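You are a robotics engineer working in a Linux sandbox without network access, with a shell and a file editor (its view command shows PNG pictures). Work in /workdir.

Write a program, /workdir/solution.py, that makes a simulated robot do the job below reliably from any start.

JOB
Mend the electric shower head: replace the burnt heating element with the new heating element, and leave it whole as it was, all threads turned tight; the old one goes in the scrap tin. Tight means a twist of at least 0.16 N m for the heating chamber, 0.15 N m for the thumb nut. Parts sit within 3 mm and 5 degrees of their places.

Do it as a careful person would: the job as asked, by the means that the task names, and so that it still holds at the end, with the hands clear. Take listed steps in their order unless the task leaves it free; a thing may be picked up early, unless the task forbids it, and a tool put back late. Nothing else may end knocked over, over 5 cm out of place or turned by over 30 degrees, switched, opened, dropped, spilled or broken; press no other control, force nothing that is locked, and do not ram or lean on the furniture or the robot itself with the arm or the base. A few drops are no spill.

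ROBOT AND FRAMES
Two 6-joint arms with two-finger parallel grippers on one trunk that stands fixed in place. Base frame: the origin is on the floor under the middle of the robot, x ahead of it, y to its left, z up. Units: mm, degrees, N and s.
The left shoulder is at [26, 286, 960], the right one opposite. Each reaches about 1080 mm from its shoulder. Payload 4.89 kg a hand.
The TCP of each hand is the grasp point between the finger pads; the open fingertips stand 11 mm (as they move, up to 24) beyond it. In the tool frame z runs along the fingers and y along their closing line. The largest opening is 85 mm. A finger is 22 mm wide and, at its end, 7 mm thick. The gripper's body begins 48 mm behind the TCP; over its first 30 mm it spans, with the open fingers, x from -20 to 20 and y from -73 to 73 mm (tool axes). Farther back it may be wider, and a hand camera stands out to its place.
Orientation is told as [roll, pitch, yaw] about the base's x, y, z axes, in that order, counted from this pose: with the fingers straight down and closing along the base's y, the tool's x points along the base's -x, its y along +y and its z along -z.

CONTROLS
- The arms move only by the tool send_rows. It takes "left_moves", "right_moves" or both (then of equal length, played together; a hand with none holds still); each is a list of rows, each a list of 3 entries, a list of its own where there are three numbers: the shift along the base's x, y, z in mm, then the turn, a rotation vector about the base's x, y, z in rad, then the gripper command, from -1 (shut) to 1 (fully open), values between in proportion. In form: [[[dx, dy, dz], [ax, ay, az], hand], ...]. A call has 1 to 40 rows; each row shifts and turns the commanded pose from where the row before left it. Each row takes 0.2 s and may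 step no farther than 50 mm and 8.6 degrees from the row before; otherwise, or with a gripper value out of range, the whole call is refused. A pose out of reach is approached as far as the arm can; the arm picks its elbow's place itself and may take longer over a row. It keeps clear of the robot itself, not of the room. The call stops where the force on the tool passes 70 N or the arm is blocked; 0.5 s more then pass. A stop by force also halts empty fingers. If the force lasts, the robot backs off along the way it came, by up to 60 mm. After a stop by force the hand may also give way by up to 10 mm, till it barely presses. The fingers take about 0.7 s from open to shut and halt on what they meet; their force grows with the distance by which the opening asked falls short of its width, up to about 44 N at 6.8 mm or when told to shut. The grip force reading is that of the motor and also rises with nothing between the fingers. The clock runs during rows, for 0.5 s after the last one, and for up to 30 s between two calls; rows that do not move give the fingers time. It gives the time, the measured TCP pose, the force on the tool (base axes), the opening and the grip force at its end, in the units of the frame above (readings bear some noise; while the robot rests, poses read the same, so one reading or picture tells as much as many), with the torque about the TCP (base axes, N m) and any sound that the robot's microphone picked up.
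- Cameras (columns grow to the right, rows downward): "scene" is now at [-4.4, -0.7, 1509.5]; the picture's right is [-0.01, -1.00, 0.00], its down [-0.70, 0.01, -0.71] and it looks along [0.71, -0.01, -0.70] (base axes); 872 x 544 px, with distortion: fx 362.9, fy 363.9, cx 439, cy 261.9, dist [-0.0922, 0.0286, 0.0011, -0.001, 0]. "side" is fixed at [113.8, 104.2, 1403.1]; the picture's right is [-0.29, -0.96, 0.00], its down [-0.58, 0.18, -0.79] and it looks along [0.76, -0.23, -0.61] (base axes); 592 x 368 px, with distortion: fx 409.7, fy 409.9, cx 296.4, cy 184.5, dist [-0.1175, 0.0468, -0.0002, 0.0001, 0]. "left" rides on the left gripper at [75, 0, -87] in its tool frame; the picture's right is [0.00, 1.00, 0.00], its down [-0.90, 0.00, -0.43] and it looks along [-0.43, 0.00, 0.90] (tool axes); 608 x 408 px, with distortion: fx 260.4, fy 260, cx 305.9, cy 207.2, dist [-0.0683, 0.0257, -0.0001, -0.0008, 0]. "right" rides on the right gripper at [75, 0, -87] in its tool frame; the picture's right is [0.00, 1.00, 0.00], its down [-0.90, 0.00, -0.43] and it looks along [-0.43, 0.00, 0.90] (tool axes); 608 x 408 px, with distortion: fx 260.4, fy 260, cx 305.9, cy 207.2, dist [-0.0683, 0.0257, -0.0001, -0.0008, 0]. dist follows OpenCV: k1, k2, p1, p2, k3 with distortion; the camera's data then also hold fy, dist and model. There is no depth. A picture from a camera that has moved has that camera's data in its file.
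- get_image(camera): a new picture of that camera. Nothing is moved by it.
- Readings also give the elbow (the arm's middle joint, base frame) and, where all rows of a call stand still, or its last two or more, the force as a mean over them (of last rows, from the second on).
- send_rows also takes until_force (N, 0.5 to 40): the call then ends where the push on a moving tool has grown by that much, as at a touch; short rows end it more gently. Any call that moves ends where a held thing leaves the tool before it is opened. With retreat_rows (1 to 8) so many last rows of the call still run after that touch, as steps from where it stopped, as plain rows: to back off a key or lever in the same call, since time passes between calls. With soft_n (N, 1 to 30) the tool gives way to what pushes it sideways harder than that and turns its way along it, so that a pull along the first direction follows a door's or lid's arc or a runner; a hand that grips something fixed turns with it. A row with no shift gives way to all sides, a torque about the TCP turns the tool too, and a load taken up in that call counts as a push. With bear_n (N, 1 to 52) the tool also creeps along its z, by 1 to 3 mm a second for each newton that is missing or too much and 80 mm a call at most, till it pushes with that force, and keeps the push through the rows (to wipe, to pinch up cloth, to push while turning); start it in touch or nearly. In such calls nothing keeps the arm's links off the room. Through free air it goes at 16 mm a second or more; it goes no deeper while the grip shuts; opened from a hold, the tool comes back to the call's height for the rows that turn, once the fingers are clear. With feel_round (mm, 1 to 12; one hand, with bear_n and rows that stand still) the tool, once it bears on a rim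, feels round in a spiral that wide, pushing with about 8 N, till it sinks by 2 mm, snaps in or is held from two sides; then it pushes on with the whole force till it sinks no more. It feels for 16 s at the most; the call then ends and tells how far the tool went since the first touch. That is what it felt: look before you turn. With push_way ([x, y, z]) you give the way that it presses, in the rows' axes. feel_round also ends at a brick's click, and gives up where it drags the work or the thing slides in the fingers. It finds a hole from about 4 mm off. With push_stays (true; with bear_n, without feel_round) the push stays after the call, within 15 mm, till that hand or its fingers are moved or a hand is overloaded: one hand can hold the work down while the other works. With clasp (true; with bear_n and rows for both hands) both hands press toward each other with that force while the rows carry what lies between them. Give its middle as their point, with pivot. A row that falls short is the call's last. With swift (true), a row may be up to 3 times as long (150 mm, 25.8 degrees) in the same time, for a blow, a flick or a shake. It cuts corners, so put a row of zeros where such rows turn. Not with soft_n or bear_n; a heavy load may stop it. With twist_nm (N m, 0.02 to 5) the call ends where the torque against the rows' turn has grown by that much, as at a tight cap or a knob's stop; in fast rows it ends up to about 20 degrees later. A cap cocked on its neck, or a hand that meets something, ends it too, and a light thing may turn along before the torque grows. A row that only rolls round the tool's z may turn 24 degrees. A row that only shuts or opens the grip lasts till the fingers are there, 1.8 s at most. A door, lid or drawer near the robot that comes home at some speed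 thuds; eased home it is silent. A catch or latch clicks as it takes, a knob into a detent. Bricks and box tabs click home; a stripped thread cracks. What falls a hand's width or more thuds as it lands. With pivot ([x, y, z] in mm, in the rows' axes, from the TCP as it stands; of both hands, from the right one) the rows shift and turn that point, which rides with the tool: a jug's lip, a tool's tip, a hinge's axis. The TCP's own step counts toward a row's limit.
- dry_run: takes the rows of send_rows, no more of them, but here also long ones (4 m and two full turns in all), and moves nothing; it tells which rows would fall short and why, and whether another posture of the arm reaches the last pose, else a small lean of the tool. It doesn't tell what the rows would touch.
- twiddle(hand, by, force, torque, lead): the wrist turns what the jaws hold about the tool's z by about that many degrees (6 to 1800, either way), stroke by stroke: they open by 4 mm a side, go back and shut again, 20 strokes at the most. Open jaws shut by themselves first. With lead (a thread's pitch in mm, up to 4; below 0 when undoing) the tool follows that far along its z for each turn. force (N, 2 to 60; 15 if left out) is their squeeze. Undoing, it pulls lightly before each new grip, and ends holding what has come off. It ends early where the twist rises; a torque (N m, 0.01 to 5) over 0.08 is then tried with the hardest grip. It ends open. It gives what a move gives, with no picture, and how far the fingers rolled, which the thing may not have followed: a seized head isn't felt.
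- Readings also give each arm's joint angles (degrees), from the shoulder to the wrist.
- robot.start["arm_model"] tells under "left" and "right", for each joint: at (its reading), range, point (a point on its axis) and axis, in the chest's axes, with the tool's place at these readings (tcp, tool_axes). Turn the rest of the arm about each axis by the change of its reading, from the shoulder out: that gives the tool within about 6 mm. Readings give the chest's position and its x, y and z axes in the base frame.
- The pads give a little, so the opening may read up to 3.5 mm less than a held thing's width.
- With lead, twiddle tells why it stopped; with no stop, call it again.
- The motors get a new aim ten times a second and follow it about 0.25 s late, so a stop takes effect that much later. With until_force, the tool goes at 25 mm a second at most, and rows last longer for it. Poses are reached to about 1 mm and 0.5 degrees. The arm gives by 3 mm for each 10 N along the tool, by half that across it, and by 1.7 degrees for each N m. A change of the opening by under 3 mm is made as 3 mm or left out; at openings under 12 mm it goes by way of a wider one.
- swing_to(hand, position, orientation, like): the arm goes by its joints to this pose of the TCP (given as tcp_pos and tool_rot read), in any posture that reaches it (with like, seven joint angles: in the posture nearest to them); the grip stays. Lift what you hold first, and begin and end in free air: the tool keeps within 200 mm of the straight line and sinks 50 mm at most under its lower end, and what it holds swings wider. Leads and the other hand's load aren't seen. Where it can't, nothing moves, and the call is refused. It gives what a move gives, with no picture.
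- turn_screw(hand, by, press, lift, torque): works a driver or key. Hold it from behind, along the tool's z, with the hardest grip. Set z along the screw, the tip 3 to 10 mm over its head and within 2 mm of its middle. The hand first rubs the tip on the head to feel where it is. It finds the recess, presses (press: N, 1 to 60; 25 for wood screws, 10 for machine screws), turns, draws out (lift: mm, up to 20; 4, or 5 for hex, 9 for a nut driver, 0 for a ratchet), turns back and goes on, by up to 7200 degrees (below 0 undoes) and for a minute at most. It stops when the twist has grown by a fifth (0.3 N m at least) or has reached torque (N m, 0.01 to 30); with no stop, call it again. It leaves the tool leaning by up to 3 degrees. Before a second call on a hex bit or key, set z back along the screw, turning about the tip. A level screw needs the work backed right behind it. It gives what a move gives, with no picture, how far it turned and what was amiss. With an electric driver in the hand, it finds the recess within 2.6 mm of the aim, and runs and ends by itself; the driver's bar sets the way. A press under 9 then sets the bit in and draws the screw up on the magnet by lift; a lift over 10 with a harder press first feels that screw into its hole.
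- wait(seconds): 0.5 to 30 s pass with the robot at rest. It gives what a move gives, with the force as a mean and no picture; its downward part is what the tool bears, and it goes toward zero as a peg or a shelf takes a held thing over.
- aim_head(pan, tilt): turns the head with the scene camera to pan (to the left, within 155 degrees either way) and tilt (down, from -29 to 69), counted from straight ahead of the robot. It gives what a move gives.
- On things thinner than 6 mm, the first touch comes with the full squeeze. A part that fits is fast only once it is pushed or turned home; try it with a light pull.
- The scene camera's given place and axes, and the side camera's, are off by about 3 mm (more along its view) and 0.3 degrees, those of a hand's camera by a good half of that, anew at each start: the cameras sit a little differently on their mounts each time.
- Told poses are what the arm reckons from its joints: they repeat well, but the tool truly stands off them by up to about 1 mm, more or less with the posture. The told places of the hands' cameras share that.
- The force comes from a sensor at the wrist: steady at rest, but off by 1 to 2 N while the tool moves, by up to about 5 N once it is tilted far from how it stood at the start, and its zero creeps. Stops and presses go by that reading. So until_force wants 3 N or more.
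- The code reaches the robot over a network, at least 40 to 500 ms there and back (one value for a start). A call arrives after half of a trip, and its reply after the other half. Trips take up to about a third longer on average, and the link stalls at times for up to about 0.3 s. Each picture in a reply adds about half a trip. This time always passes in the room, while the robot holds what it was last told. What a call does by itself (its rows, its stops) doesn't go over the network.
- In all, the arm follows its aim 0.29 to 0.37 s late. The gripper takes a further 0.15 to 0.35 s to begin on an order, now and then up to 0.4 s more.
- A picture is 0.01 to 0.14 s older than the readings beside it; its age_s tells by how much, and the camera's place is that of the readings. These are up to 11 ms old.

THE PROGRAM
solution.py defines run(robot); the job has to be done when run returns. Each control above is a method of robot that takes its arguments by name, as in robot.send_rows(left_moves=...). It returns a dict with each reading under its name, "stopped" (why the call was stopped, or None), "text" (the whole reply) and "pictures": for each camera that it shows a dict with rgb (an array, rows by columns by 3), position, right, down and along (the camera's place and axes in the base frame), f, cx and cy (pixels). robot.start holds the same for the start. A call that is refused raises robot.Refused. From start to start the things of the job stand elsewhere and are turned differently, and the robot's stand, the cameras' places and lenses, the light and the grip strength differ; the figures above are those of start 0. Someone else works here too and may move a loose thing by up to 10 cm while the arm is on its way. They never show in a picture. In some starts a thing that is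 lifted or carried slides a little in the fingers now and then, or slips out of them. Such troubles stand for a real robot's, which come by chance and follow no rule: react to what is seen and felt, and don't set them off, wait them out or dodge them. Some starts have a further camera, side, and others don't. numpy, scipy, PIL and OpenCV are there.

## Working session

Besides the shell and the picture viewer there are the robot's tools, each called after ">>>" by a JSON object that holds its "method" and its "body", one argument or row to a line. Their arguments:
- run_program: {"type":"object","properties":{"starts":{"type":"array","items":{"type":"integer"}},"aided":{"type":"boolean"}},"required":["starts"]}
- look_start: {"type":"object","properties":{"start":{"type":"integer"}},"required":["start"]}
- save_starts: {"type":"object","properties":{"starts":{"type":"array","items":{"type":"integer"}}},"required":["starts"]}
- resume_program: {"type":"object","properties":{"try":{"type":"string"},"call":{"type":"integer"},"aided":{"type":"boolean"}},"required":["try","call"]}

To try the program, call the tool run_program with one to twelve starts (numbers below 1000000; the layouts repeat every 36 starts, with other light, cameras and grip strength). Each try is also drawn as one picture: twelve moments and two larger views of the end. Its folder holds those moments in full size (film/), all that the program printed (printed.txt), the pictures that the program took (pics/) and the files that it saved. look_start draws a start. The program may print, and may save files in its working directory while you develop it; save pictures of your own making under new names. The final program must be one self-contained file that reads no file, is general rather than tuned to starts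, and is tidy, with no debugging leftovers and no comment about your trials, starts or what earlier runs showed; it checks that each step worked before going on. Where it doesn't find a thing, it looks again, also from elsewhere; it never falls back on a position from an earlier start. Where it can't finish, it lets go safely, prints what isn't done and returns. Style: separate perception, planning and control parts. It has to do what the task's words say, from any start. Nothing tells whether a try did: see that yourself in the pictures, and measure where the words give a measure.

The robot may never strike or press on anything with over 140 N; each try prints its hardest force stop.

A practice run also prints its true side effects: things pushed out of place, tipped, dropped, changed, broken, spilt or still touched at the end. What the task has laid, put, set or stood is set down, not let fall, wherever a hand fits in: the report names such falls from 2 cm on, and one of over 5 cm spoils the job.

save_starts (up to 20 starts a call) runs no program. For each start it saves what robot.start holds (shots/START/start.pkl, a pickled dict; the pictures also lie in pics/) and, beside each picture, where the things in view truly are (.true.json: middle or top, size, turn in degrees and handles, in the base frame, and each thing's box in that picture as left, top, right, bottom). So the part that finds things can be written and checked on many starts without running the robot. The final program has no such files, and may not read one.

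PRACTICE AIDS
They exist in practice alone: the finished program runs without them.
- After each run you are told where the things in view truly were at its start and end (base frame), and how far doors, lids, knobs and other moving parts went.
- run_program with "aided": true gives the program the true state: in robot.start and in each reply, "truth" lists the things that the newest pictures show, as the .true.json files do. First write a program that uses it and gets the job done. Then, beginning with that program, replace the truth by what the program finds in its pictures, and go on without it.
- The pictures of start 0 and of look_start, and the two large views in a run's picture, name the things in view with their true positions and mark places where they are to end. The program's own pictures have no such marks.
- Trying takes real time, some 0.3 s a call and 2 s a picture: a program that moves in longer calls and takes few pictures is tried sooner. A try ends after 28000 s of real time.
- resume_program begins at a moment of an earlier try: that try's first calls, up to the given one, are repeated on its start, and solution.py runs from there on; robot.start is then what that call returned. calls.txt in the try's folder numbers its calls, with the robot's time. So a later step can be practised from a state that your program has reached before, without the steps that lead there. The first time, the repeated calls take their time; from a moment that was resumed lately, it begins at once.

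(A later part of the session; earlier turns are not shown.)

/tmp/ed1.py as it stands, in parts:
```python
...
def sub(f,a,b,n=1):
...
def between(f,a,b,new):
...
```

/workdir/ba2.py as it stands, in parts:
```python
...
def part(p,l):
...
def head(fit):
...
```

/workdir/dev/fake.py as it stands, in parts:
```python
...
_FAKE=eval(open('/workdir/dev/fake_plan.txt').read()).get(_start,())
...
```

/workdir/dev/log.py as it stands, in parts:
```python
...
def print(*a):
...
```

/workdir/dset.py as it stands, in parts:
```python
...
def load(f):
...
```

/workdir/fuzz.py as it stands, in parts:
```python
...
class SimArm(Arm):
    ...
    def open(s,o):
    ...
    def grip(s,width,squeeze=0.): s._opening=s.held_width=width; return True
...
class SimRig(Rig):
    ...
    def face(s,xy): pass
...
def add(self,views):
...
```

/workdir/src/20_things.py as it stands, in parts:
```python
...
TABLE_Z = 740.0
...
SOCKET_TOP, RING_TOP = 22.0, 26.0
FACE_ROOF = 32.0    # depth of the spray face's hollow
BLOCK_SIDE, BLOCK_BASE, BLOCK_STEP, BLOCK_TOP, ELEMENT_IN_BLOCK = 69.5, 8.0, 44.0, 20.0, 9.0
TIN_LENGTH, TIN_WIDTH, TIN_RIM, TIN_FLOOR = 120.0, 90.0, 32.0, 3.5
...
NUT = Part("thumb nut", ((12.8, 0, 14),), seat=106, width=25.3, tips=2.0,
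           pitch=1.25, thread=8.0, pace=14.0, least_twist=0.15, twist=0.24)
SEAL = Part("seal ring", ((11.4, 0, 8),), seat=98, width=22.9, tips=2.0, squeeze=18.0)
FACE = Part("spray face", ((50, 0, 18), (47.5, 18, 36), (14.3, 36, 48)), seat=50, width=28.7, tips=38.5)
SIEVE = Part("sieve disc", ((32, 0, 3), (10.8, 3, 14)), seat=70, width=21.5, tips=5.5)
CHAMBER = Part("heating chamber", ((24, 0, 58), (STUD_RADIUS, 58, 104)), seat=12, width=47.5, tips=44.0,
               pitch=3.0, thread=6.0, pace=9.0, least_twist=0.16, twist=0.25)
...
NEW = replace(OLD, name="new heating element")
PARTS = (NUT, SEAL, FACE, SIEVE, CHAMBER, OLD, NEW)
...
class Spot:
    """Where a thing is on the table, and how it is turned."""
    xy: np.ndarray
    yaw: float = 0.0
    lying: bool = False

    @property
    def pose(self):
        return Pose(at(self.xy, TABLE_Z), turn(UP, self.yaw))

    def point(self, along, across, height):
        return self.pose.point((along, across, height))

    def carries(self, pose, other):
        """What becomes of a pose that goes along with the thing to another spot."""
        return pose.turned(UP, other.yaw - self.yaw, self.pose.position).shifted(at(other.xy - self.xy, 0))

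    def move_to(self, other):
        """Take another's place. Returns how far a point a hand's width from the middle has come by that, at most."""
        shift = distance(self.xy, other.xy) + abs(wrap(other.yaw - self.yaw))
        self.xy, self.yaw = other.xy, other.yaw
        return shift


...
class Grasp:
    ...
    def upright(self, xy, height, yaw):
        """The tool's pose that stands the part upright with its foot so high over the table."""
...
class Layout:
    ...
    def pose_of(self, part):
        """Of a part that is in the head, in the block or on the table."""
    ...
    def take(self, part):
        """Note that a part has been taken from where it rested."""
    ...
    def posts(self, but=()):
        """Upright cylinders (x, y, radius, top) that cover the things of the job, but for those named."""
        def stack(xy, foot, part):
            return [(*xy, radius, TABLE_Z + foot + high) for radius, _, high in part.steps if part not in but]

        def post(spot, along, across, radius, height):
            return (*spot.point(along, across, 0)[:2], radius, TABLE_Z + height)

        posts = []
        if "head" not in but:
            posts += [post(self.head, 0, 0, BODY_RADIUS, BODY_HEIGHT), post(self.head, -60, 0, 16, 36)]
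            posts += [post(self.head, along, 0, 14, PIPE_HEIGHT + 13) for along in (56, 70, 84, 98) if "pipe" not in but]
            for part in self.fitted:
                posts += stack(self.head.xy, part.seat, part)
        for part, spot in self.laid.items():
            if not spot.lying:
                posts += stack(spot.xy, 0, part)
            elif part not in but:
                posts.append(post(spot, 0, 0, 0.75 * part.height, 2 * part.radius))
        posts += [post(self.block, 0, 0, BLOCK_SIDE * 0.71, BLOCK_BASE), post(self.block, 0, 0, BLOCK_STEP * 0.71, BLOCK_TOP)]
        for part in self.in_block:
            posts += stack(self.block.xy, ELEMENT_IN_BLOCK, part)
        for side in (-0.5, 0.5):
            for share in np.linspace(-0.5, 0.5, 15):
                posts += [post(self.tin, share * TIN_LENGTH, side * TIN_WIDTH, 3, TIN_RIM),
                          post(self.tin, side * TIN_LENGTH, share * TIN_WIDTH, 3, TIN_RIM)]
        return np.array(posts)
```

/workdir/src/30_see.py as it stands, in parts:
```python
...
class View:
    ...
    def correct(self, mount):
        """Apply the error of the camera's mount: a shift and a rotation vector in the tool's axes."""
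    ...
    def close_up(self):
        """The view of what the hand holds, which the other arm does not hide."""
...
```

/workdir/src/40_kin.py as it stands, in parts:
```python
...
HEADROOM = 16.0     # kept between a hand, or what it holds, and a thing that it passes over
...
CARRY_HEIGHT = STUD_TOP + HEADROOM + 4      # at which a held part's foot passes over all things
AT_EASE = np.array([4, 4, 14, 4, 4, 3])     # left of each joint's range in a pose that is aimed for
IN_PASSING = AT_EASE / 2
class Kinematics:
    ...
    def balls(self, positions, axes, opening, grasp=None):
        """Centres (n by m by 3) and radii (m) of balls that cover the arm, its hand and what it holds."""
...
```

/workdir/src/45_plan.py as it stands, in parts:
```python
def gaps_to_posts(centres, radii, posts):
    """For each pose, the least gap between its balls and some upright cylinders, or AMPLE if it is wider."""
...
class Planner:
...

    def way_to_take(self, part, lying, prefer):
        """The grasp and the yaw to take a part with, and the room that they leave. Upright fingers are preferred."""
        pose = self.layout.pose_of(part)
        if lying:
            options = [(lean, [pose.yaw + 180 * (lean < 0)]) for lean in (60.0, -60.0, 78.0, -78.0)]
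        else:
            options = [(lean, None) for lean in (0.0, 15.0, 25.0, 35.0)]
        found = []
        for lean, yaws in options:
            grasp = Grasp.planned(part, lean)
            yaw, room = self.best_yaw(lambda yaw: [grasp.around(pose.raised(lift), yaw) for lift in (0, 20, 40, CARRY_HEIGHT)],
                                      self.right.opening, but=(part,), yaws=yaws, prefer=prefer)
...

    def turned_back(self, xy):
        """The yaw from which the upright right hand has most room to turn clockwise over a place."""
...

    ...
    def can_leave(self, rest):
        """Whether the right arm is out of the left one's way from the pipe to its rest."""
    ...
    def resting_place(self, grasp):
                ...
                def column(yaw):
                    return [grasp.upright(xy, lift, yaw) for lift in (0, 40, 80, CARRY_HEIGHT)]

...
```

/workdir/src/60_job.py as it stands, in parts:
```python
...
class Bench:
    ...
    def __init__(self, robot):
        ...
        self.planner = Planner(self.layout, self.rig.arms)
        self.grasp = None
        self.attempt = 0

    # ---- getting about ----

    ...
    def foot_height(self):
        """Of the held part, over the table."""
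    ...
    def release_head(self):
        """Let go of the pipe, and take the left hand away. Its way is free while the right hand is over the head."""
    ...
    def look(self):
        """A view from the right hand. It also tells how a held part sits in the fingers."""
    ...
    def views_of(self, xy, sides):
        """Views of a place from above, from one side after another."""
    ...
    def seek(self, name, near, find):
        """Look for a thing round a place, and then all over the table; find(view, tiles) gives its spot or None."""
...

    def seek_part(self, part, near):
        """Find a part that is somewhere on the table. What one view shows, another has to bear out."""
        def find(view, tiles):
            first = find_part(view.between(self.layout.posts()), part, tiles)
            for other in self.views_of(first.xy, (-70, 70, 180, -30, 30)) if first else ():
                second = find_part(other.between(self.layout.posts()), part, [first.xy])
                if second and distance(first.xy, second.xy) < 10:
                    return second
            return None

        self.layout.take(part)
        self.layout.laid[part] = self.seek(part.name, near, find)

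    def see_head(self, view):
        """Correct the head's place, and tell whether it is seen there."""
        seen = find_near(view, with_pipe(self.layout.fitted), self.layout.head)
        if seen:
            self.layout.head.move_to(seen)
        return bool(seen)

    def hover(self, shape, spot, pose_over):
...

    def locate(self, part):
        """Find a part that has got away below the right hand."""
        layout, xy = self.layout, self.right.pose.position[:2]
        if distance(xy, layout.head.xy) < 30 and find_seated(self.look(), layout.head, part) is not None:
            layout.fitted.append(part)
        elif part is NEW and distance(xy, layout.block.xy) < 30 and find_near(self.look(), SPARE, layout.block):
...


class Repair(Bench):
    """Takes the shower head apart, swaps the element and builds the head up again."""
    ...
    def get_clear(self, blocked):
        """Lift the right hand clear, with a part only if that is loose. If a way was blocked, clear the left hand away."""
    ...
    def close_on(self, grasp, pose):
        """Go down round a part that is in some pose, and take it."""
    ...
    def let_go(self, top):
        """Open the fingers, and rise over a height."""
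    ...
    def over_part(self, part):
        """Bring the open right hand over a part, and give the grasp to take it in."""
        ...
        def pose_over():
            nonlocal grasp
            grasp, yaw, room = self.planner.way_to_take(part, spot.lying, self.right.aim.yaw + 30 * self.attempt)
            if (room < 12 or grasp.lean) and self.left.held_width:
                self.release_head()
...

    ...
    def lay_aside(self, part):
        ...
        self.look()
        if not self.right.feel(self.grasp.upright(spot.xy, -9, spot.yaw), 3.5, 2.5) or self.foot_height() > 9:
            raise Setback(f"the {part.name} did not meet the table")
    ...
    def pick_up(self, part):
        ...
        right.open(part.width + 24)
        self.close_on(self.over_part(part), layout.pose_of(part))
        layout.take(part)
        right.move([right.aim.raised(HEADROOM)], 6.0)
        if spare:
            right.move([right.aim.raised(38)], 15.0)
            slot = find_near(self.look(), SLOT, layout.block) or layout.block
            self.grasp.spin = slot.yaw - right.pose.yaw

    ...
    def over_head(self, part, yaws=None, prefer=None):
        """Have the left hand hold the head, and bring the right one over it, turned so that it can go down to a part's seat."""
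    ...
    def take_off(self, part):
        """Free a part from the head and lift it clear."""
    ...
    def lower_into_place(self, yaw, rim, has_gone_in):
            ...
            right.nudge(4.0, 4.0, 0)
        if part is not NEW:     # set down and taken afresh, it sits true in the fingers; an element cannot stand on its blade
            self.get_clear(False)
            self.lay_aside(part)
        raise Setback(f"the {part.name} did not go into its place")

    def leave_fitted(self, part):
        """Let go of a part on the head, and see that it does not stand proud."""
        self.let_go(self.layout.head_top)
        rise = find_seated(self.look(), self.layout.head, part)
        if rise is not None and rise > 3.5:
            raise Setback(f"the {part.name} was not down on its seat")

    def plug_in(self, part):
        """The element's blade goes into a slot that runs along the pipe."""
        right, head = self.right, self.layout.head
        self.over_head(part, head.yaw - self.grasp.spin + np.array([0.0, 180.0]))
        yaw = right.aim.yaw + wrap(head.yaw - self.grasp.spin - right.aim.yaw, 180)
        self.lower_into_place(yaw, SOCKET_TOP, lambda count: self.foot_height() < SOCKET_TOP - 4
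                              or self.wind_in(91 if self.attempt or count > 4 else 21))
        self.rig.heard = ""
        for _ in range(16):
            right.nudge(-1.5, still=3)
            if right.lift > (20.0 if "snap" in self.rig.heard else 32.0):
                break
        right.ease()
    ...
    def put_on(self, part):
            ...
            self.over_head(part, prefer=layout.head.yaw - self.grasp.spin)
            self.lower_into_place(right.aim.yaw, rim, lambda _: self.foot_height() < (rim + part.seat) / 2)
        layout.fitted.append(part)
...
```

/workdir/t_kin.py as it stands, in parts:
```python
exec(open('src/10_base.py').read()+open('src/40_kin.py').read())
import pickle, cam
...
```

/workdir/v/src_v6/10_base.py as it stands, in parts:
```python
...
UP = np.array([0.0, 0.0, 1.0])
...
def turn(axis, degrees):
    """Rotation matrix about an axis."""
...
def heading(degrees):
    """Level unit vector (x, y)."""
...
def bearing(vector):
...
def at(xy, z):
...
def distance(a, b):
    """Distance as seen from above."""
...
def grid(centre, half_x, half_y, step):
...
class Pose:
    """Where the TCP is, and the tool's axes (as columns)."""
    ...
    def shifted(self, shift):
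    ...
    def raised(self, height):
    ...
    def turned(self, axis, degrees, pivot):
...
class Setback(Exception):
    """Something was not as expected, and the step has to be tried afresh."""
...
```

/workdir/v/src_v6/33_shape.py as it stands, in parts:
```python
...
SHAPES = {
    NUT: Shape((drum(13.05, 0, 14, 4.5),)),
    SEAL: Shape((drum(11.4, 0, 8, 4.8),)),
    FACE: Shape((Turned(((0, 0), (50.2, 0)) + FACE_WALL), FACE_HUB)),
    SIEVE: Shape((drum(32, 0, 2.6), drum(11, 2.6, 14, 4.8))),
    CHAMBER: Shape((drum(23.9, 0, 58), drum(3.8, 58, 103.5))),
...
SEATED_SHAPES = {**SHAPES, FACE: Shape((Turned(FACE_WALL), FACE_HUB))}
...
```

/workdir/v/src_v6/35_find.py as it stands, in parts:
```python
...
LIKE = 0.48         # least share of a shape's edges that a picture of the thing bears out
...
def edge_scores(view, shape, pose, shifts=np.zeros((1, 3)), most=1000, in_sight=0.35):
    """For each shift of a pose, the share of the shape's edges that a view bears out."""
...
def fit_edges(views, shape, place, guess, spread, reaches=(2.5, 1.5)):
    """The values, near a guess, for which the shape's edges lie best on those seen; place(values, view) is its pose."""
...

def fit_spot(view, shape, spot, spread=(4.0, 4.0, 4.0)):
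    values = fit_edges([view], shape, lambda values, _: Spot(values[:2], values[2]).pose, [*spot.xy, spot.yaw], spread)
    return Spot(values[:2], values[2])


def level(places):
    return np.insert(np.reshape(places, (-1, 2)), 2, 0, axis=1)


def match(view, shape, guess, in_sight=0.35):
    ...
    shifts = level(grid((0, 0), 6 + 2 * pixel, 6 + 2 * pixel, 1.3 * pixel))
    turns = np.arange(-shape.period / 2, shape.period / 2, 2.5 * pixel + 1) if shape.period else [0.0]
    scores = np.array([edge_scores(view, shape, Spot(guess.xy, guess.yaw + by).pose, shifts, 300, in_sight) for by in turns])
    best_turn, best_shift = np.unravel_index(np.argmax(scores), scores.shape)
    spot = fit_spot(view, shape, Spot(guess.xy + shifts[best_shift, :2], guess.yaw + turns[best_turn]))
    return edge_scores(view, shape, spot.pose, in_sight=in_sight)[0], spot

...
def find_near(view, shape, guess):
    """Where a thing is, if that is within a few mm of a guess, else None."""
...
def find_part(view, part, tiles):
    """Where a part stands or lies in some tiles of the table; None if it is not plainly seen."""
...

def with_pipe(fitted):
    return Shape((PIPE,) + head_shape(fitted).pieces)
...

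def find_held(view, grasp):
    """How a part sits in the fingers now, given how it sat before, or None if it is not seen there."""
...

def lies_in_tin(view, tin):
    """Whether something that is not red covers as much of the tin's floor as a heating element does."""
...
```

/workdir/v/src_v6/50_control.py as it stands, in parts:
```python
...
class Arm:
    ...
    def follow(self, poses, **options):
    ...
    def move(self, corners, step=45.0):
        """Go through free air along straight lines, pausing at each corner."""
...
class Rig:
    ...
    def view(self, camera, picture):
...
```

```bash
cd /workdir; cp -r src v/src_v7; cat /tmp/ed1.py; cat > /tmp/e10.py <<'E'
import sys; sys.path.insert(0,'/tmp')
from ed1 import *
f='src/20_things.py'
sub(f,'FACE_ROOF = 32.0    # depth of the spray face\'s hollow\n','FACE_ROOF, FACE_TOP = 32.0, 86.0    # depth of the spray face\'s hollow, and the height of its top when it is fitted\n')
sub(f,'''    """Where a thing is on the table, and how it is turned."""
    xy: np.ndarray
    yaw: float = 0.0
    lying: bool = False

    @property
    def pose(self):
        return Pose(at(self.xy, TABLE_Z), turn(UP, self.yaw))
''','''    """Where a thing is on the table, and how it is turned."""
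    xy: np.ndarray
    yaw: float = 0.0
    lying: bool = False
    base: float = 0.0       # the height of what it has come to rest on, if that is not the table itself

    @property
    def pose(self):
        return Pose(at(self.xy, TABLE_Z + self.base), turn(UP, self.yaw))
''')
sub(f,'posts += stack(spot.xy, 0, part)','posts += stack(spot.xy, spot.base, part)')
f='src/35_find.py'
between(f,'def fit_spot(','def level(','''def fit_spot(view, shape, spot, spread=(4.0, 4.0, 4.0)):
    def trial(values):
        return replace(spot, xy=values[:2], yaw=values[2])

    return trial(fit_edges([view], shape, lambda values, _: trial(values).pose, [*spot.xy, spot.yaw], spread))


''')
sub(f,'edge_scores(view, shape, Spot(guess.xy, guess.yaw + by).pose, shifts, 300, in_sight) for by in turns','edge_scores(view, shape, replace(guess, yaw=yaw).pose, shifts, 300, in_sight) for yaw in yaws')
sub(f,'    turns = np.arange(-shape.period / 2, shape.period / 2, 2.5 * pixel + 1) if shape.period else [0.0]\n','    yaws = guess.yaw + np.arange(-shape.period / 2, shape.period / 2 or 1, 2.5 * pixel + 1)\n')
sub(f,'''    best_turn, best_shift = np.unravel_index(np.argmax(scores), scores.shape)
    spot = fit_spot(view, shape, Spot(guess.xy + shifts[best_shift, :2], guess.yaw + turns[best_turn]))
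''','''    best_yaw, best_shift = np.unravel_index(np.argmax(scores), scores.shape)
    spot = fit_spot(view, shape, replace(guess, xy=guess.xy + shifts[best_shift, :2], yaw=yaws[best_yaw]))
''')
sub(f,'''def with_pipe(fitted):''','''def find_on_face(view, part, head):
    """Where a small part stands on the fitted spray face, turned toward its hub; None if it is not seen there."""
    shifts = grid((0, 0), 44, 44, 1.0).reshape(-1, 2)
    shifts = shifts[np.abs(np.linalg.norm(shifts, axis=1) - 34) < 11]
    best = shifts[np.argmax(edge_scores(view, SHAPES[part], Spot(head.xy, base=FACE_TOP).pose, level(shifts), 90, 0.6))]
    return find_near(view, SHAPES[part], Spot(head.xy + best, bearing(best), base=FACE_TOP))


def with_pipe(fitted):''')
between(f,'def find_held(','def lies_in_tin(','''def find_shift(view, shape, pose, lowest, highest):
    """How a shape is shifted from a pose, or None if it is not seen there.

    One picture hardly tells a shift up or down from one away from the camera, and only the first is likely."""
    rises = np.arange(lowest, highest + 0.1, 0.5)
    scores = edge_scores(view, shape, pose, rises[:, None] * UP) - 0.004 * np.abs(rises)
    shift = fit_edges([view], shape, lambda shift, _: pose.shifted(shift), UP * rises[np.argmax(scores)], np.array([0.2, 0.2, 2.5]))
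    return shift if edge_scores(view, shape, pose.shifted(shift))[0] > 0.75 * LIKE else None


def find_held(view, grasp):
    """How a part sits in the fingers now, given how it sat before, or None if it is not seen there."""
    shift = find_shift(view.close_up(), SHAPES[grasp.part], grasp.pose(view.tool), -12.0, 12.0)
    return None if shift is None else replace(grasp, foot=grasp.foot + shift @ view.tool.axes)


def find_seated(view, head, part):
    """How far over its seat in the head a part is, or None if it is not seen there."""
    shift = find_shift(view, SEATED_SHAPES[part], head.pose.raised(part.seat), -3.0, 14.0)
    return None if shift is None else float(shift[2])


''')
E
python3 /tmp/e10.py; python3 t_held2.py; python3 t_seat.py
```

```text
import re
def sub(f,a,b,n=1):
    s=open(f).read(); assert s.count(a)>=1,(f,a); assert n!=1 or s.count(a)==1,(f,a,s.count(a)); open(f,'w').write(s.replace(a,b))
def between(f,a,b,new):
    s=open(f).read(); i=s.index(a); j=s.index(b,i); open(f,'w').write(s[:i]+new+s[j:])
thumb nut 128 none 1 err med [-0.05 -0.08 -0.39] sd [0.52 0.48 0.6 ] prior err med [-0.06 -0.12  0.2 ] mad [0.57 0.43 0.42]
    023_start18/d016 true slide [-0.5  0.3  0.4] tilt 0 found [-0.   0.1 -1.7]   <<<
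    026_start428/d055 true slide [ 0.4  0.1 -0.4] tilt 0 found None   <<<
seal ring 133 none 0 err med [ 0.04 -0.02 -0.41] sd [0.69 0.4  0.98] prior err med [ 0.02 -0.07  0.3 ] mad [0.64 0.41 0.44]
    020_start108/d054 true slide [ 2.9 -1.2 -0.7] tilt 0 found [ 0.  -0.1  3.6]   <<<
    025_start302/d019 true slide [ 1.5  0.3 -0.5] tilt 0 found [0.2 0.2 2.5]   <<<
    025_start312/d019 true slide [-0.5  0.8  0.3] tilt 0 found [ 0.   0.2 -1.7]   <<<
    025_start314/d049 true slide [0.4 0.  2.4] tilt 0 found [-0.  -0.   2.6] 
    026_start427/d050 true slide [ 1.9 -0.1 -2.5] tilt 0 found [ 0.  -0.1  0.1]   <<<
    026_start428/d052 true slide [  2.8  -0.4 -13.6] tilt 48 found [ 0.  -0.2 -6.6]   <<<
    026_start429/d049 true slide [-0.9  0.9 -0.5] tilt 0 found [-0.1  0.1 -2.9]   <<<
spray face 130 none 0 err med [ 0.02 -0.02  0.01] sd [0.45 0.38 0.37] prior err med [ 0.15 -0.09  0.1 ] mad [0.68 0.38 0.45]
    020_start17/d023 true slide [-1.6  0.9  5.3] tilt 0 found [-0.8  0.2  5. ] 
    022_start108/d046 true slide [-0.4 -0.1  3.4] tilt 0 found [-0.3 -0.   3.4] 
    022_start2/d050 true slide [-0.4  0.1  4.7] tilt 0 found [-0.8  0.2  4.8] 
sieve disc 131 none 0 err med [ 0.13  0.12 -0.47] sd [0.48 0.4  0.42] prior err med [-0.07  0.05  0.1 ] mad [0.54 0.36 0.44]
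    022_start0/d025 true slide [ 0.7 -0.1 -2.6] tilt 0 found [ 0.2  0.2 -3.7] 
    022_start108/d043 true slide [-0.3 -0.9 -2.9] tilt 0 found [ 0.  -0.3 -3.8] 
    025_start318/d043 true slide [-0.4 -0.4 -2.3] tilt 0 found [-0.  -0.3 -2.9] 
heating chamber 131 none 0 err med [ 0.13 -0.09 -0.17] sd [0.47 0.48 0.68] prior err med [ 0.03 -0.08  0.12] mad [0.62 0.47 0.48]
    020_start17/d040 true slide [ 1.3 -0.1  4.5] tilt 0 found [ 0.5 -0.1  5. ] 
    020_start27/d039 true slide [ 0.7 -0.1  4.3] tilt 0 found [ 0.6 -0.2  4.4] 
    022_start10/d033 true slide [0.4 0.  5.8] tilt 0 found [ 0.2 -0.1  6.9] 
    025_start313/d028 true slide [ 0.9  0.7 -0.7] tilt 1 found [0.6 0.4 1.4]   <<<
    026_start412/d028 true slide [ 0.4 -0.2  7.6] tilt 0 found [ 0.2 -0.3  7.9] 
    026_start421/d049 true slide [-1.1 -0.4  8.4] tilt 2 found [-0.2 -0.2  6.9] 
    026_start429/d028 true slide [ 1.1  0.7 -3.5] tilt 1 found [ 0.2  0.  -3.1] 
    026_start429/d040 true slide [-0.1  1.2  3.2] tilt 0 found [-0.2  0.   2.2] 
new heating element 200 none 0 err med [-0.24 -0.03  0.18] sd [0.51 0.46 0.56] prior err med [-0.17  0.03  0.1 ] mad [0.58 0.41 0.55]
    022_start0/d042 true slide [-0.3  0.   2.8] tilt 0 found [0.1 0.  3.2] 
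    022_start0/d043 true slide [-1.4  0.2  2.4] tilt 0 found [-0.3  0.   0.5] 
    025_start317/d036 true slide [-0.3  0.5  2.5] tilt 0 found [-0.2  0.2  2.4] 
burnt heating element 1 none 0 err med [-0.1   0.31 -0.59] sd [0. 0. 0.] prior err med [ 0.32  0.21 -0.6 ] mad [0. 0. 0.]
new heating element 63 [-2.  -0.3  0.5  1.4  1.6]
heating chamber 60 [-2.1 -0.7 -0.1  0.6  1.2]
sieve disc 59 [0.2 0.3 0.9 1.5 2.2]
spray face 57 [-0.4 -0.3  0.2  0.7  0.8]
seal ring 58 [-2.4 -1.6  0.1  1.4  8. ]
    ('runs/026_start428/d050.pkl', 8.031918695896056, array([ 2.7, -1.8, 13. ]))
    ('runs/026_start428/d053.pkl', None, array([23.7, -9.8, -7. ]))
thumb nut 56 [-2.3 -1.5  0.1  1.1  2.2]
    ('runs/020_start145/d052.pkl', None, array([ 0.7, -0.3,  0. ]))
    ('runs/021_start210/d053.pkl', None, array([-0.7,  0.2,  0. ]))
    ('runs/026_start398/d053.pkl', None, array([-0.5,  0.5,  0. ]))
```

```bash
cd /workdir; cat > /tmp/e11.py <<'E'
import sys; sys.path.insert(0,'/tmp')
from ed1 import *
f='src/60_job.py'
between(f,'    def seek_part(','    def see_head(','''    def seek_part(self, part, near):
        """Find a part that is somewhere on the table, or on the spray face. What one view shows, another has to bear out."""
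        layout = self.layout

        def spot_in(view, tiles):
            on_face = FACE in layout.fitted and distance(view.tool.position, layout.head.xy) < 200
            return find_part(view.between(layout.posts()), part, tiles) or on_face and find_on_face(view, part, layout.head)

        def find(view, tiles):
            first = spot_in(view, tiles)
            for other in self.views_of(first.xy, (-70, 70, 180, -30, 30)) if first else ():
                second = spot_in(other, [first.xy])
                if second and distance(first.xy, second.xy) < 10:
                    return second
            return None

        layout.take(part)
        layout.laid[part] = self.seek(part.name, near, find)

''')
sub(f,'''    def locate(self, part):
        """Find a part that has got away below the right hand."""
        layout, xy = self.layout, self.right.pose.position[:2]
        if distance(xy, layout.head.xy) < 30 and find_seated(self.look(), layout.head, part) is not None:
''','''    def see_seated(self, part):
        """How far over its seat in the head a part is, as seen from where the hand is or else from other sides; or None."""
        head = self.layout.head
        rises = (find_seated(view, head, part) for view in chain([self.look()], self.views_of(head.xy, (70, -70))))
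        return next((rise for rise in rises if rise is not None), None)

    def locate(self, part):
        """Find a part that has got away below the right hand."""
        layout, xy = self.layout, self.right.pose.position[:2]
        if distance(xy, layout.head.xy) < 30 and self.see_seated(part) is not None:
''')
between(f,'    def leave_fitted(','    def plug_in(','''    def leave_fitted(self, part):
        """Let go of a part on the head, and see that it is down on its seat."""
        self.let_go(self.layout.head_top)
        rise = self.see_seated(part)
        if rise is None and not part.pitch:     # the twist of a screwed part has shown that it is there
            self.seek_part(part, self.layout.head.xy)
            raise Setback(f"the {part.name} did not stay on the head")
        if rise is not None and rise > 3.5:
            self.take_off(part)
            self.start_over(part, "was not down on its seat")

    def start_over(self, part, fault):
        """Set down and taken afresh, a part sits true in the fingers. An element cannot stand on its blade, and is kept."""
        if part.stands:
            self.get_clear(False)
            self.lay_aside(part)
        raise Setback(f"the {part.name} {fault}")

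''')
sub(f,'''        if part is not NEW:     # set down and taken afresh, it sits true in the fingers; an element cannot stand on its blade
            self.get_clear(False)
            self.lay_aside(part)
        raise Setback(f"the {part.name} did not go into its place")
''','''        self.start_over(part, "did not go into its place")
''')
sub(f,'self.foot_height() < (rim + part.seat) / 2)','self.foot_height() < (rim + 2 * part.seat) / 3)')
sub(f,'or self.foot_height() > 9:','or self.foot_height() > 12:')
sub(f,'self.planner.way_to_take(part, spot.lying, self.right.aim.yaw + 30 * self.attempt)','self.planner.way_to_take(part, spot, self.right.aim.yaw + 30 * self.attempt)')
f='src/45_plan.py'
sub(f,'def way_to_take(self, part, lying, prefer):','def way_to_take(self, part, spot, prefer):')
sub(f,'''        if lying:
            options = [(lean, [pose.yaw + 180 * (lean < 0)]) for lean in (60.0, -60.0, 78.0, -78.0)]
''','''        if spot.lying:
            options = [(lean, [pose.yaw + 180 * (lean < 0)]) for lean in (60.0, -60.0, 78.0, -78.0)]
        elif spot.base:
            options = [(0.0, [spot.yaw, spot.yaw + 180])]
''')
E
python3 /tmp/e11.py; cat > t_fp4.py <<'E'
"""false alarms of find_seated (part absent) and find_on_face"""
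import dset,pickle,glob
from lib import *
P={p.name:p for p in PARTS}; nxt={NEW:CHAMBER,CHAMBER:SIEVE,SIEVE:FACE,FACE:SEAL,SEAL:NUT}; res={}; onface={SEAL:[],NUT:[]}
for f in pickle.load(open('v/seat.pkl','rb')):
    r=dset.load(f); v=dset.view(r).correct(r['mount']); part=P[r['fitted'][-1]]; head=Spot(*r['head'])
    if part in nxt: res.setdefault(nxt[part].name,[]).append(find_seated(v,head,nxt[part]))
    if part in(FACE,SEAL):
        s=find_on_face(v,nxt[part],head); onface[nxt[part]].append(s)
        if s: print(f,nxt[part].name,s)
for k,x in res.items(): print(k,len(x),[round(a,1) for a in x if a is not None])
for n in range(53,58):
    try: r=dset.load('runs/026_start428/d%03d.pkl'%n)
    except: break
    v=dset.view(r).correct(r['mount']); print(n,r['where'],find_on_face(v,SEAL,Spot(*r['head'])),r['truth'].get('seal ring'))
E
python3 t_fp4.py
```

```text
runs/026_start428/d053.pkl thumb nut Spot(xy=array([744.00213431, -74.03928175]), yaw=np.float64(-25.234698499618286), lying=False, base=86.0)
heating chamber 63 []
sieve disc 60 []
spray face 59 []
seal ring 57 [-6.5]
thumb nut 58 [-1.0, -2.2, -1.2, -2.8, -3.1, -1.5, -2.1, -1.7, -3.4, -3.4, -0.9, -1.6, -1.2, -2.9, -4.6, -3.6, -1.9, -3.0, -2.6, -2.6, -4.1, -1.7, -2.3, -3.3, -1.2, -2.7, -2.7, -0.2, -2.9, -2.8, -3.0, -3.4, -0.6, -4.0, -2.1, -2.8, -0.5]
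53 ring:put_on/leave_fitted Spot(xy=array([741.53533614, -72.51277585]), yaw=np.float64(-21.358795350303843), lying=False, base=86.0) {'name': 'seal ring', 'centre': [742.0, -74.0, 835.0], 'size': [23.0, 22.0, 8.0], 'yaw': 89.0, 'tilt': 160, 'foot_top_z': [827.0, 842.0]}
54 nut:pick_up/over_part/hover None {'name': 'seal ring', 'centre': [742.0, -74.0, 835.0], 'size': [23.0, 22.0, 8.0], 'yaw': 89.0, 'tilt': 160, 'foot_top_z': [827.0, 842.0]}
55 nut:put_on/over_head Spot(xy=array([741.90237369, -74.3265366 ]), yaw=np.float64(-25.54721893762967), lying=False, base=86.0) {'name': 'seal ring', 'centre': [742.0, -74.0, 835.0], 'size': [23.0, 22.0, 8.0], 'yaw': 89.0, 'tilt': 161, 'foot_top_z': [827.0, 842.0]}
56 nut:put_on/leave_fitted None {'name': 'seal ring', 'centre': [741.0, -76.0, 831.0], 'size': [23.0, 22.0, 8.0], 'yaw': 89.0, 'tilt': 180, 'foot_top_z': [827.0, 835.0]}
```

```bash
cd /workdir; cat > /tmp/e12.py <<'E'
import sys; sys.path.insert(0,'/tmp')
from ed1 import *
f='src/35_find.py'
sub(f,'return shift if edge_scores(view, shape, pose.shifted(shift))[0] > 0.75 * LIKE else None','return shift if shift[2] > lowest - 1 and edge_scores(view, shape, pose.shifted(shift))[0] > 0.75 * LIKE else None')
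f='src/60_job.py'
sub(f,'''        if distance(xy, layout.head.xy) < 30 and self.see_seated(part) is not None:
''','''        rise = self.see_seated(part) if distance(xy, layout.head.xy) < 30 else None
        if rise is not None and rise > part.thread - 4:
''')
sub(f,'''        self.close_on(self.over_part(part), layout.pose_of(part))
        layout.take(part)
        right.move([right.aim.raised(HEADROOM)], 6.0)
''','''        self.close_on(self.over_part(part), layout.pose_of(part))
        on_face = not spare and layout.laid[part].base
        layout.take(part)
        right.move([right.aim.raised(HEADROOM)], 6.0)
        if on_face:
            self.start_over(part, "may have leant on the spray face's hub")
''')
E
python3 /tmp/e12.py; cat dev/fake.py
```

```text
# ---------------- dev: troubles made on purpose ----------------
import os
_start=int(os.getcwd().rsplit('start',1)[-1]) if 'start' in os.getcwd() else 0
_FAKE=eval(open('/workdir/dev/fake_plan.txt').read()).get(_start,())
log('FAKE',_start,_FAKE)
_release=Bench.release_head; _done=set()
def _push(self):
    if 'head' in _FAKE and 'head' not in _done and self.left.held_width and OLD in self.layout.in_tin:
        _done.add('head'); d=_FAKE['head']; way=heading(self.planner.outward(self.layout.head.xy)+d[1])*d[0]
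        self.left.follow(self.left.model.glide(self.left.aim,self.left.aim.shifted(at(way,0)),5.0))
    _release(self)
Bench.release_head=_push
_lay=Repair.lay_aside
def _lay2(self,part):
    _lay(self,part); key='far '+part.name
    if key in _FAKE and key not in _done:
        _done.add(key); L=self.layout; spot=L.laid[part]; g=Grasp.planned(part,25.0); self.release_head()
        posts=L.obstacles(but=(part,)); sh=self.right.model.shoulder
        c=[xy for xy in grid(spot.xy,260,260,8).reshape(-1,2) if _FAKE[key]<distance(xy,sh)<_FAKE[key]+25 and (np.linalg.norm(posts[:,:2]-xy,axis=1)-posts[:,2]).min()>part.radius+25 and L.table.room_at(xy)[0]>part.radius+20]
        self.right.open(part.width+24)
        for xy in sorted(c,key=lambda xy:distance(xy,spot.xy))[:200:5]:
            y0,g0=self.planner.best_yaw(lambda yaw:[g.upright(spot.xy,h,yaw) for h in(0,50,136)],part.width+24,but=(part,))
            y1,g1=self.planner.best_yaw(lambda yaw:[g.upright(xy,h,yaw) for h in(0,50,136)],part.width+24,but=(part,))
            if min(g0,g1)>8: break
        else: return log('no far place')
        self.go(g.upright(spot.xy,95,y0)); self.close_on(g,spot.pose); L.take(part); self.rise(16+part.hang,6.0)
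        self.go(self.grasp.upright(xy,20,y1)); self.right.feel(self.grasp.upright(xy,-9,y1),3.5,2.5); self.let_go(part.height+10); L.laid[part]=spot
        log('FAKE moved',part.name,spot.xy,xy)
Repair.lay_aside=_lay2
if 'short' in _FAKE:
    _in=Planner.in_reach
    Planner.in_reach=lambda self,xy,h:_in(self,xy+_FAKE['short']*heading(self.outward(xy)),h)
_go=Bench.go
def _go2(self,goal):
    w=_where(); key=self.grasp and 'slip '+self.grasp.part.name
    if key in _FAKE and key not in _done and _FAKE[key][0] in w and distance(goal.position,self.right.aim.position)>40:
        _done.add(key); right=self.right; poses=[]; here=right.aim
        for c in self.planner.route(right,goal,self.grasp): poses+=right.model.glide(here,c,32.0); here=c
        far=[distance(p.position,right.aim.position)/distance(goal.position,right.aim.position) for p in poses]
        k=next(i for i,f in enumerate(far) if f>=_FAKE[key][1])
        if k: right.follow(poses[:k])
        right.held_width=None; right.asked=self.grasp.part.width+10; right.follow(poses[k:k+3]); right.grip(0)
        right.held_width=None
        raise Setback('FAKE slip')
    _go(self,goal)
Bench.go=_go2
def _toppling(name):
    f=getattr(Repair,name)
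    def g(self,part):
        key='topple '+part.name
        if key in _FAKE and key not in _done and _FAKE[key][0]==name:
            _done.add(key); right=self.right; self.release_head(); real=self.grasp
            self.grasp=Grasp.planned(FACE); spot=self.planner.resting_place(self.grasp); self.grasp=real; self.planner.tried_places.pop()
            tilt=45 if part is CHAMBER else 25
            for way in _FAKE[key][1]+np.array([0,30,-30,60,-60,90,-90,120,-120,180]):
                way=way+self.planner.outward(spot.xy); rot=turn(UP,way)@turn(LEFTWARD,tilt)
                foot=at(spot.xy-25*heading(way),TABLE_Z+(20 if part is CHAMBER else 6))
                ok=[p for p in (real.around(Pose(foot,rot),way+f) for f in (0,180)) if self.planner.gaps(right,[p,p.advanced(-70)],part.width+30).min()>5 and self.planner.route(right,p,real)]
                if ok: break
            self.go(ok[0]); right.open(85); self.grasp=None; right.move([right.aim.advanced(-70)])
            raise Setback('FAKE topple')
        f(self,part)
    setattr(Repair,name,g)
for _name in ('lay_aside','put_on','scrap','plug_in'): _toppling(_name)
```

```bash
cd /workdir; cat > /tmp/e13.py <<'E'
import sys; sys.path.insert(0,'/tmp')
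from ed1 import *
f='src/60_job.py'
sub(f,'''            self.grasp = None
        self.rise(self.layout.tallest''','''            self.grasp = None
        if blocked and self.planner.can_leave(self.LEFT_REST):
            self.release_head()
        self.rise(self.layout.tallest''')
f='src/45_plan.py'
sub(f,'for lift in (0, 20, 40, CARRY_HEIGHT)],','for lift in LIFTS],')
sub(f,'for lift in (0, 40, 80, CARRY_HEIGHT)]','for lift in LIFTS]')
f='src/40_kin.py'
sub(f,'AT_EASE = np','LIFTS = (0.0, 20.0, 45.0, 85.0, CARRY_HEIGHT)       # at which a part\'s way up from the table is checked\nAT_EASE = np')
E
python3 /tmp/e13.py
cat >> dev/fake.py <<'E'
def _dropping(name):
    f=getattr(Repair,name)
    def g(self,part):
        key='drop '+part.name
        if key in _FAKE and key not in _done and _FAKE[key][0]==name:
            _done.add(key); right=self.right; _,off,way=_FAKE[key]
            if name!='lay_aside': self.over_head(part)
            p=self.grasp.upright(self.layout.head.xy+off*heading(way),self.layout.head_top+16,right.aim.yaw); right.move([p])
            right.held_width=None; right.asked=part.width+10; right.follow([p.raised(5),p.raised(10),p.raised(15)]); right.grip(0); right.held_width=None
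            raise Setback('FAKE drop')
        f(self,part)
    setattr(Repair,name,g)
for _name in ('lay_aside','put_on','scrap','plug_in'): _dropping(_name)
_lower=Repair.lower_into_place
def _lower2(self,*a):
    key='askew '+self.grasp.part.name
    if key in _FAKE and key not in _done:
        _done.add(key); self.grasp.foot=self.grasp.foot+_FAKE[key]
    _lower(self,*a)
Repair.lower_into_place=_lower2
E
cat > dev/fake_plan.txt <<'E'
{440:{'drop seal ring':('lay_aside',28,0),'drop thumb nut':('put_on',0,0)},
 441:{'drop thumb nut':('lay_aside',0,0),'drop seal ring':('put_on',0,0)},
 442:{'drop thumb nut':('lay_aside',30,90),'drop seal ring':('put_on',6,90)},
 443:{'drop seal ring':('lay_aside',0,0),'askew seal ring':(-4.4,0,6.6)},
 444:{'drop spray face':('lay_aside',0,0),'drop sieve disc':('lay_aside',0,0),'askew seal ring':(4,0,0)},
 445:{'drop heating chamber':('lay_aside',0,0),'drop sieve disc':('put_on',3,0)},
 446:{'drop burnt heating element':('scrap',0,0)},
 447:{'drop new heating element':('plug_in',0,0)},
 448:{'drop heating chamber':('put_on',0,0),'drop spray face':('put_on',3,0)},
 449:{'drop thumb nut':('lay_aside',3,200),'drop seal ring':('lay_aside',3,200)},
 450:{'askew thumb nut':(4,0,0),'askew sieve disc':(4,0,0)},
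 451:{'askew heating chamber':(4,0,0),'askew new heating element':(3,0,0),'askew spray face':(4,0,0)}}
E
./mk.sh log fake; export OMP_NUM_THREADS=1; python3 fuzz.py 188 190 25 0 | cut -c1-300
```

```text
2220 solution.py
warn 188 L30 9s 1177 Setback: the right hand has no free way. @face:pick_up | STOP right meets other arm @get_clear/rise | Setback: the right hand was stopped on its way. @get_clear/rise
ok   189 L31 5s 1147 
```

```bash
cd /workdir; cat > /tmp/e14.py <<'E'
import sys; sys.path.insert(0,'/tmp')
from ed1 import *
f='src/60_job.py'
sub(f,'''        if blocked and self.planner.can_leave(self.LEFT_REST):
            self.release_head()
''','')
sub(f,'''            if (room < 12 or grasp.lean) and self.left.held_width:''','''            if self.left.held_width and (room < 12 or grasp.lean or not self.planner.can_lift(part, spot)):''')
f='src/45_plan.py'
sub(f,'''    def turned_back(self, xy):''','''    def can_lift(self, part, spot):
        """Whether the left arm is out of a part's way up from a spot."""
        centres, radii = self.left.balls()
        return gaps_to_posts(centres[None], radii, np.array([[*spot.xy, part.radius, TABLE_Z + CARRY_HEIGHT + part.height]]))[0] > 10

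    def turned_back(self, xy):''')
E
python3 /tmp/e14.py; ./mk.sh log fake; export OMP_NUM_THREADS=1; python3 fuzz.py 188 190 25 0 | cut -c1-300
```

```text
2223 solution.py
ok   188 L30 9s 1140 
ok   189 L31 5s 1147 
```

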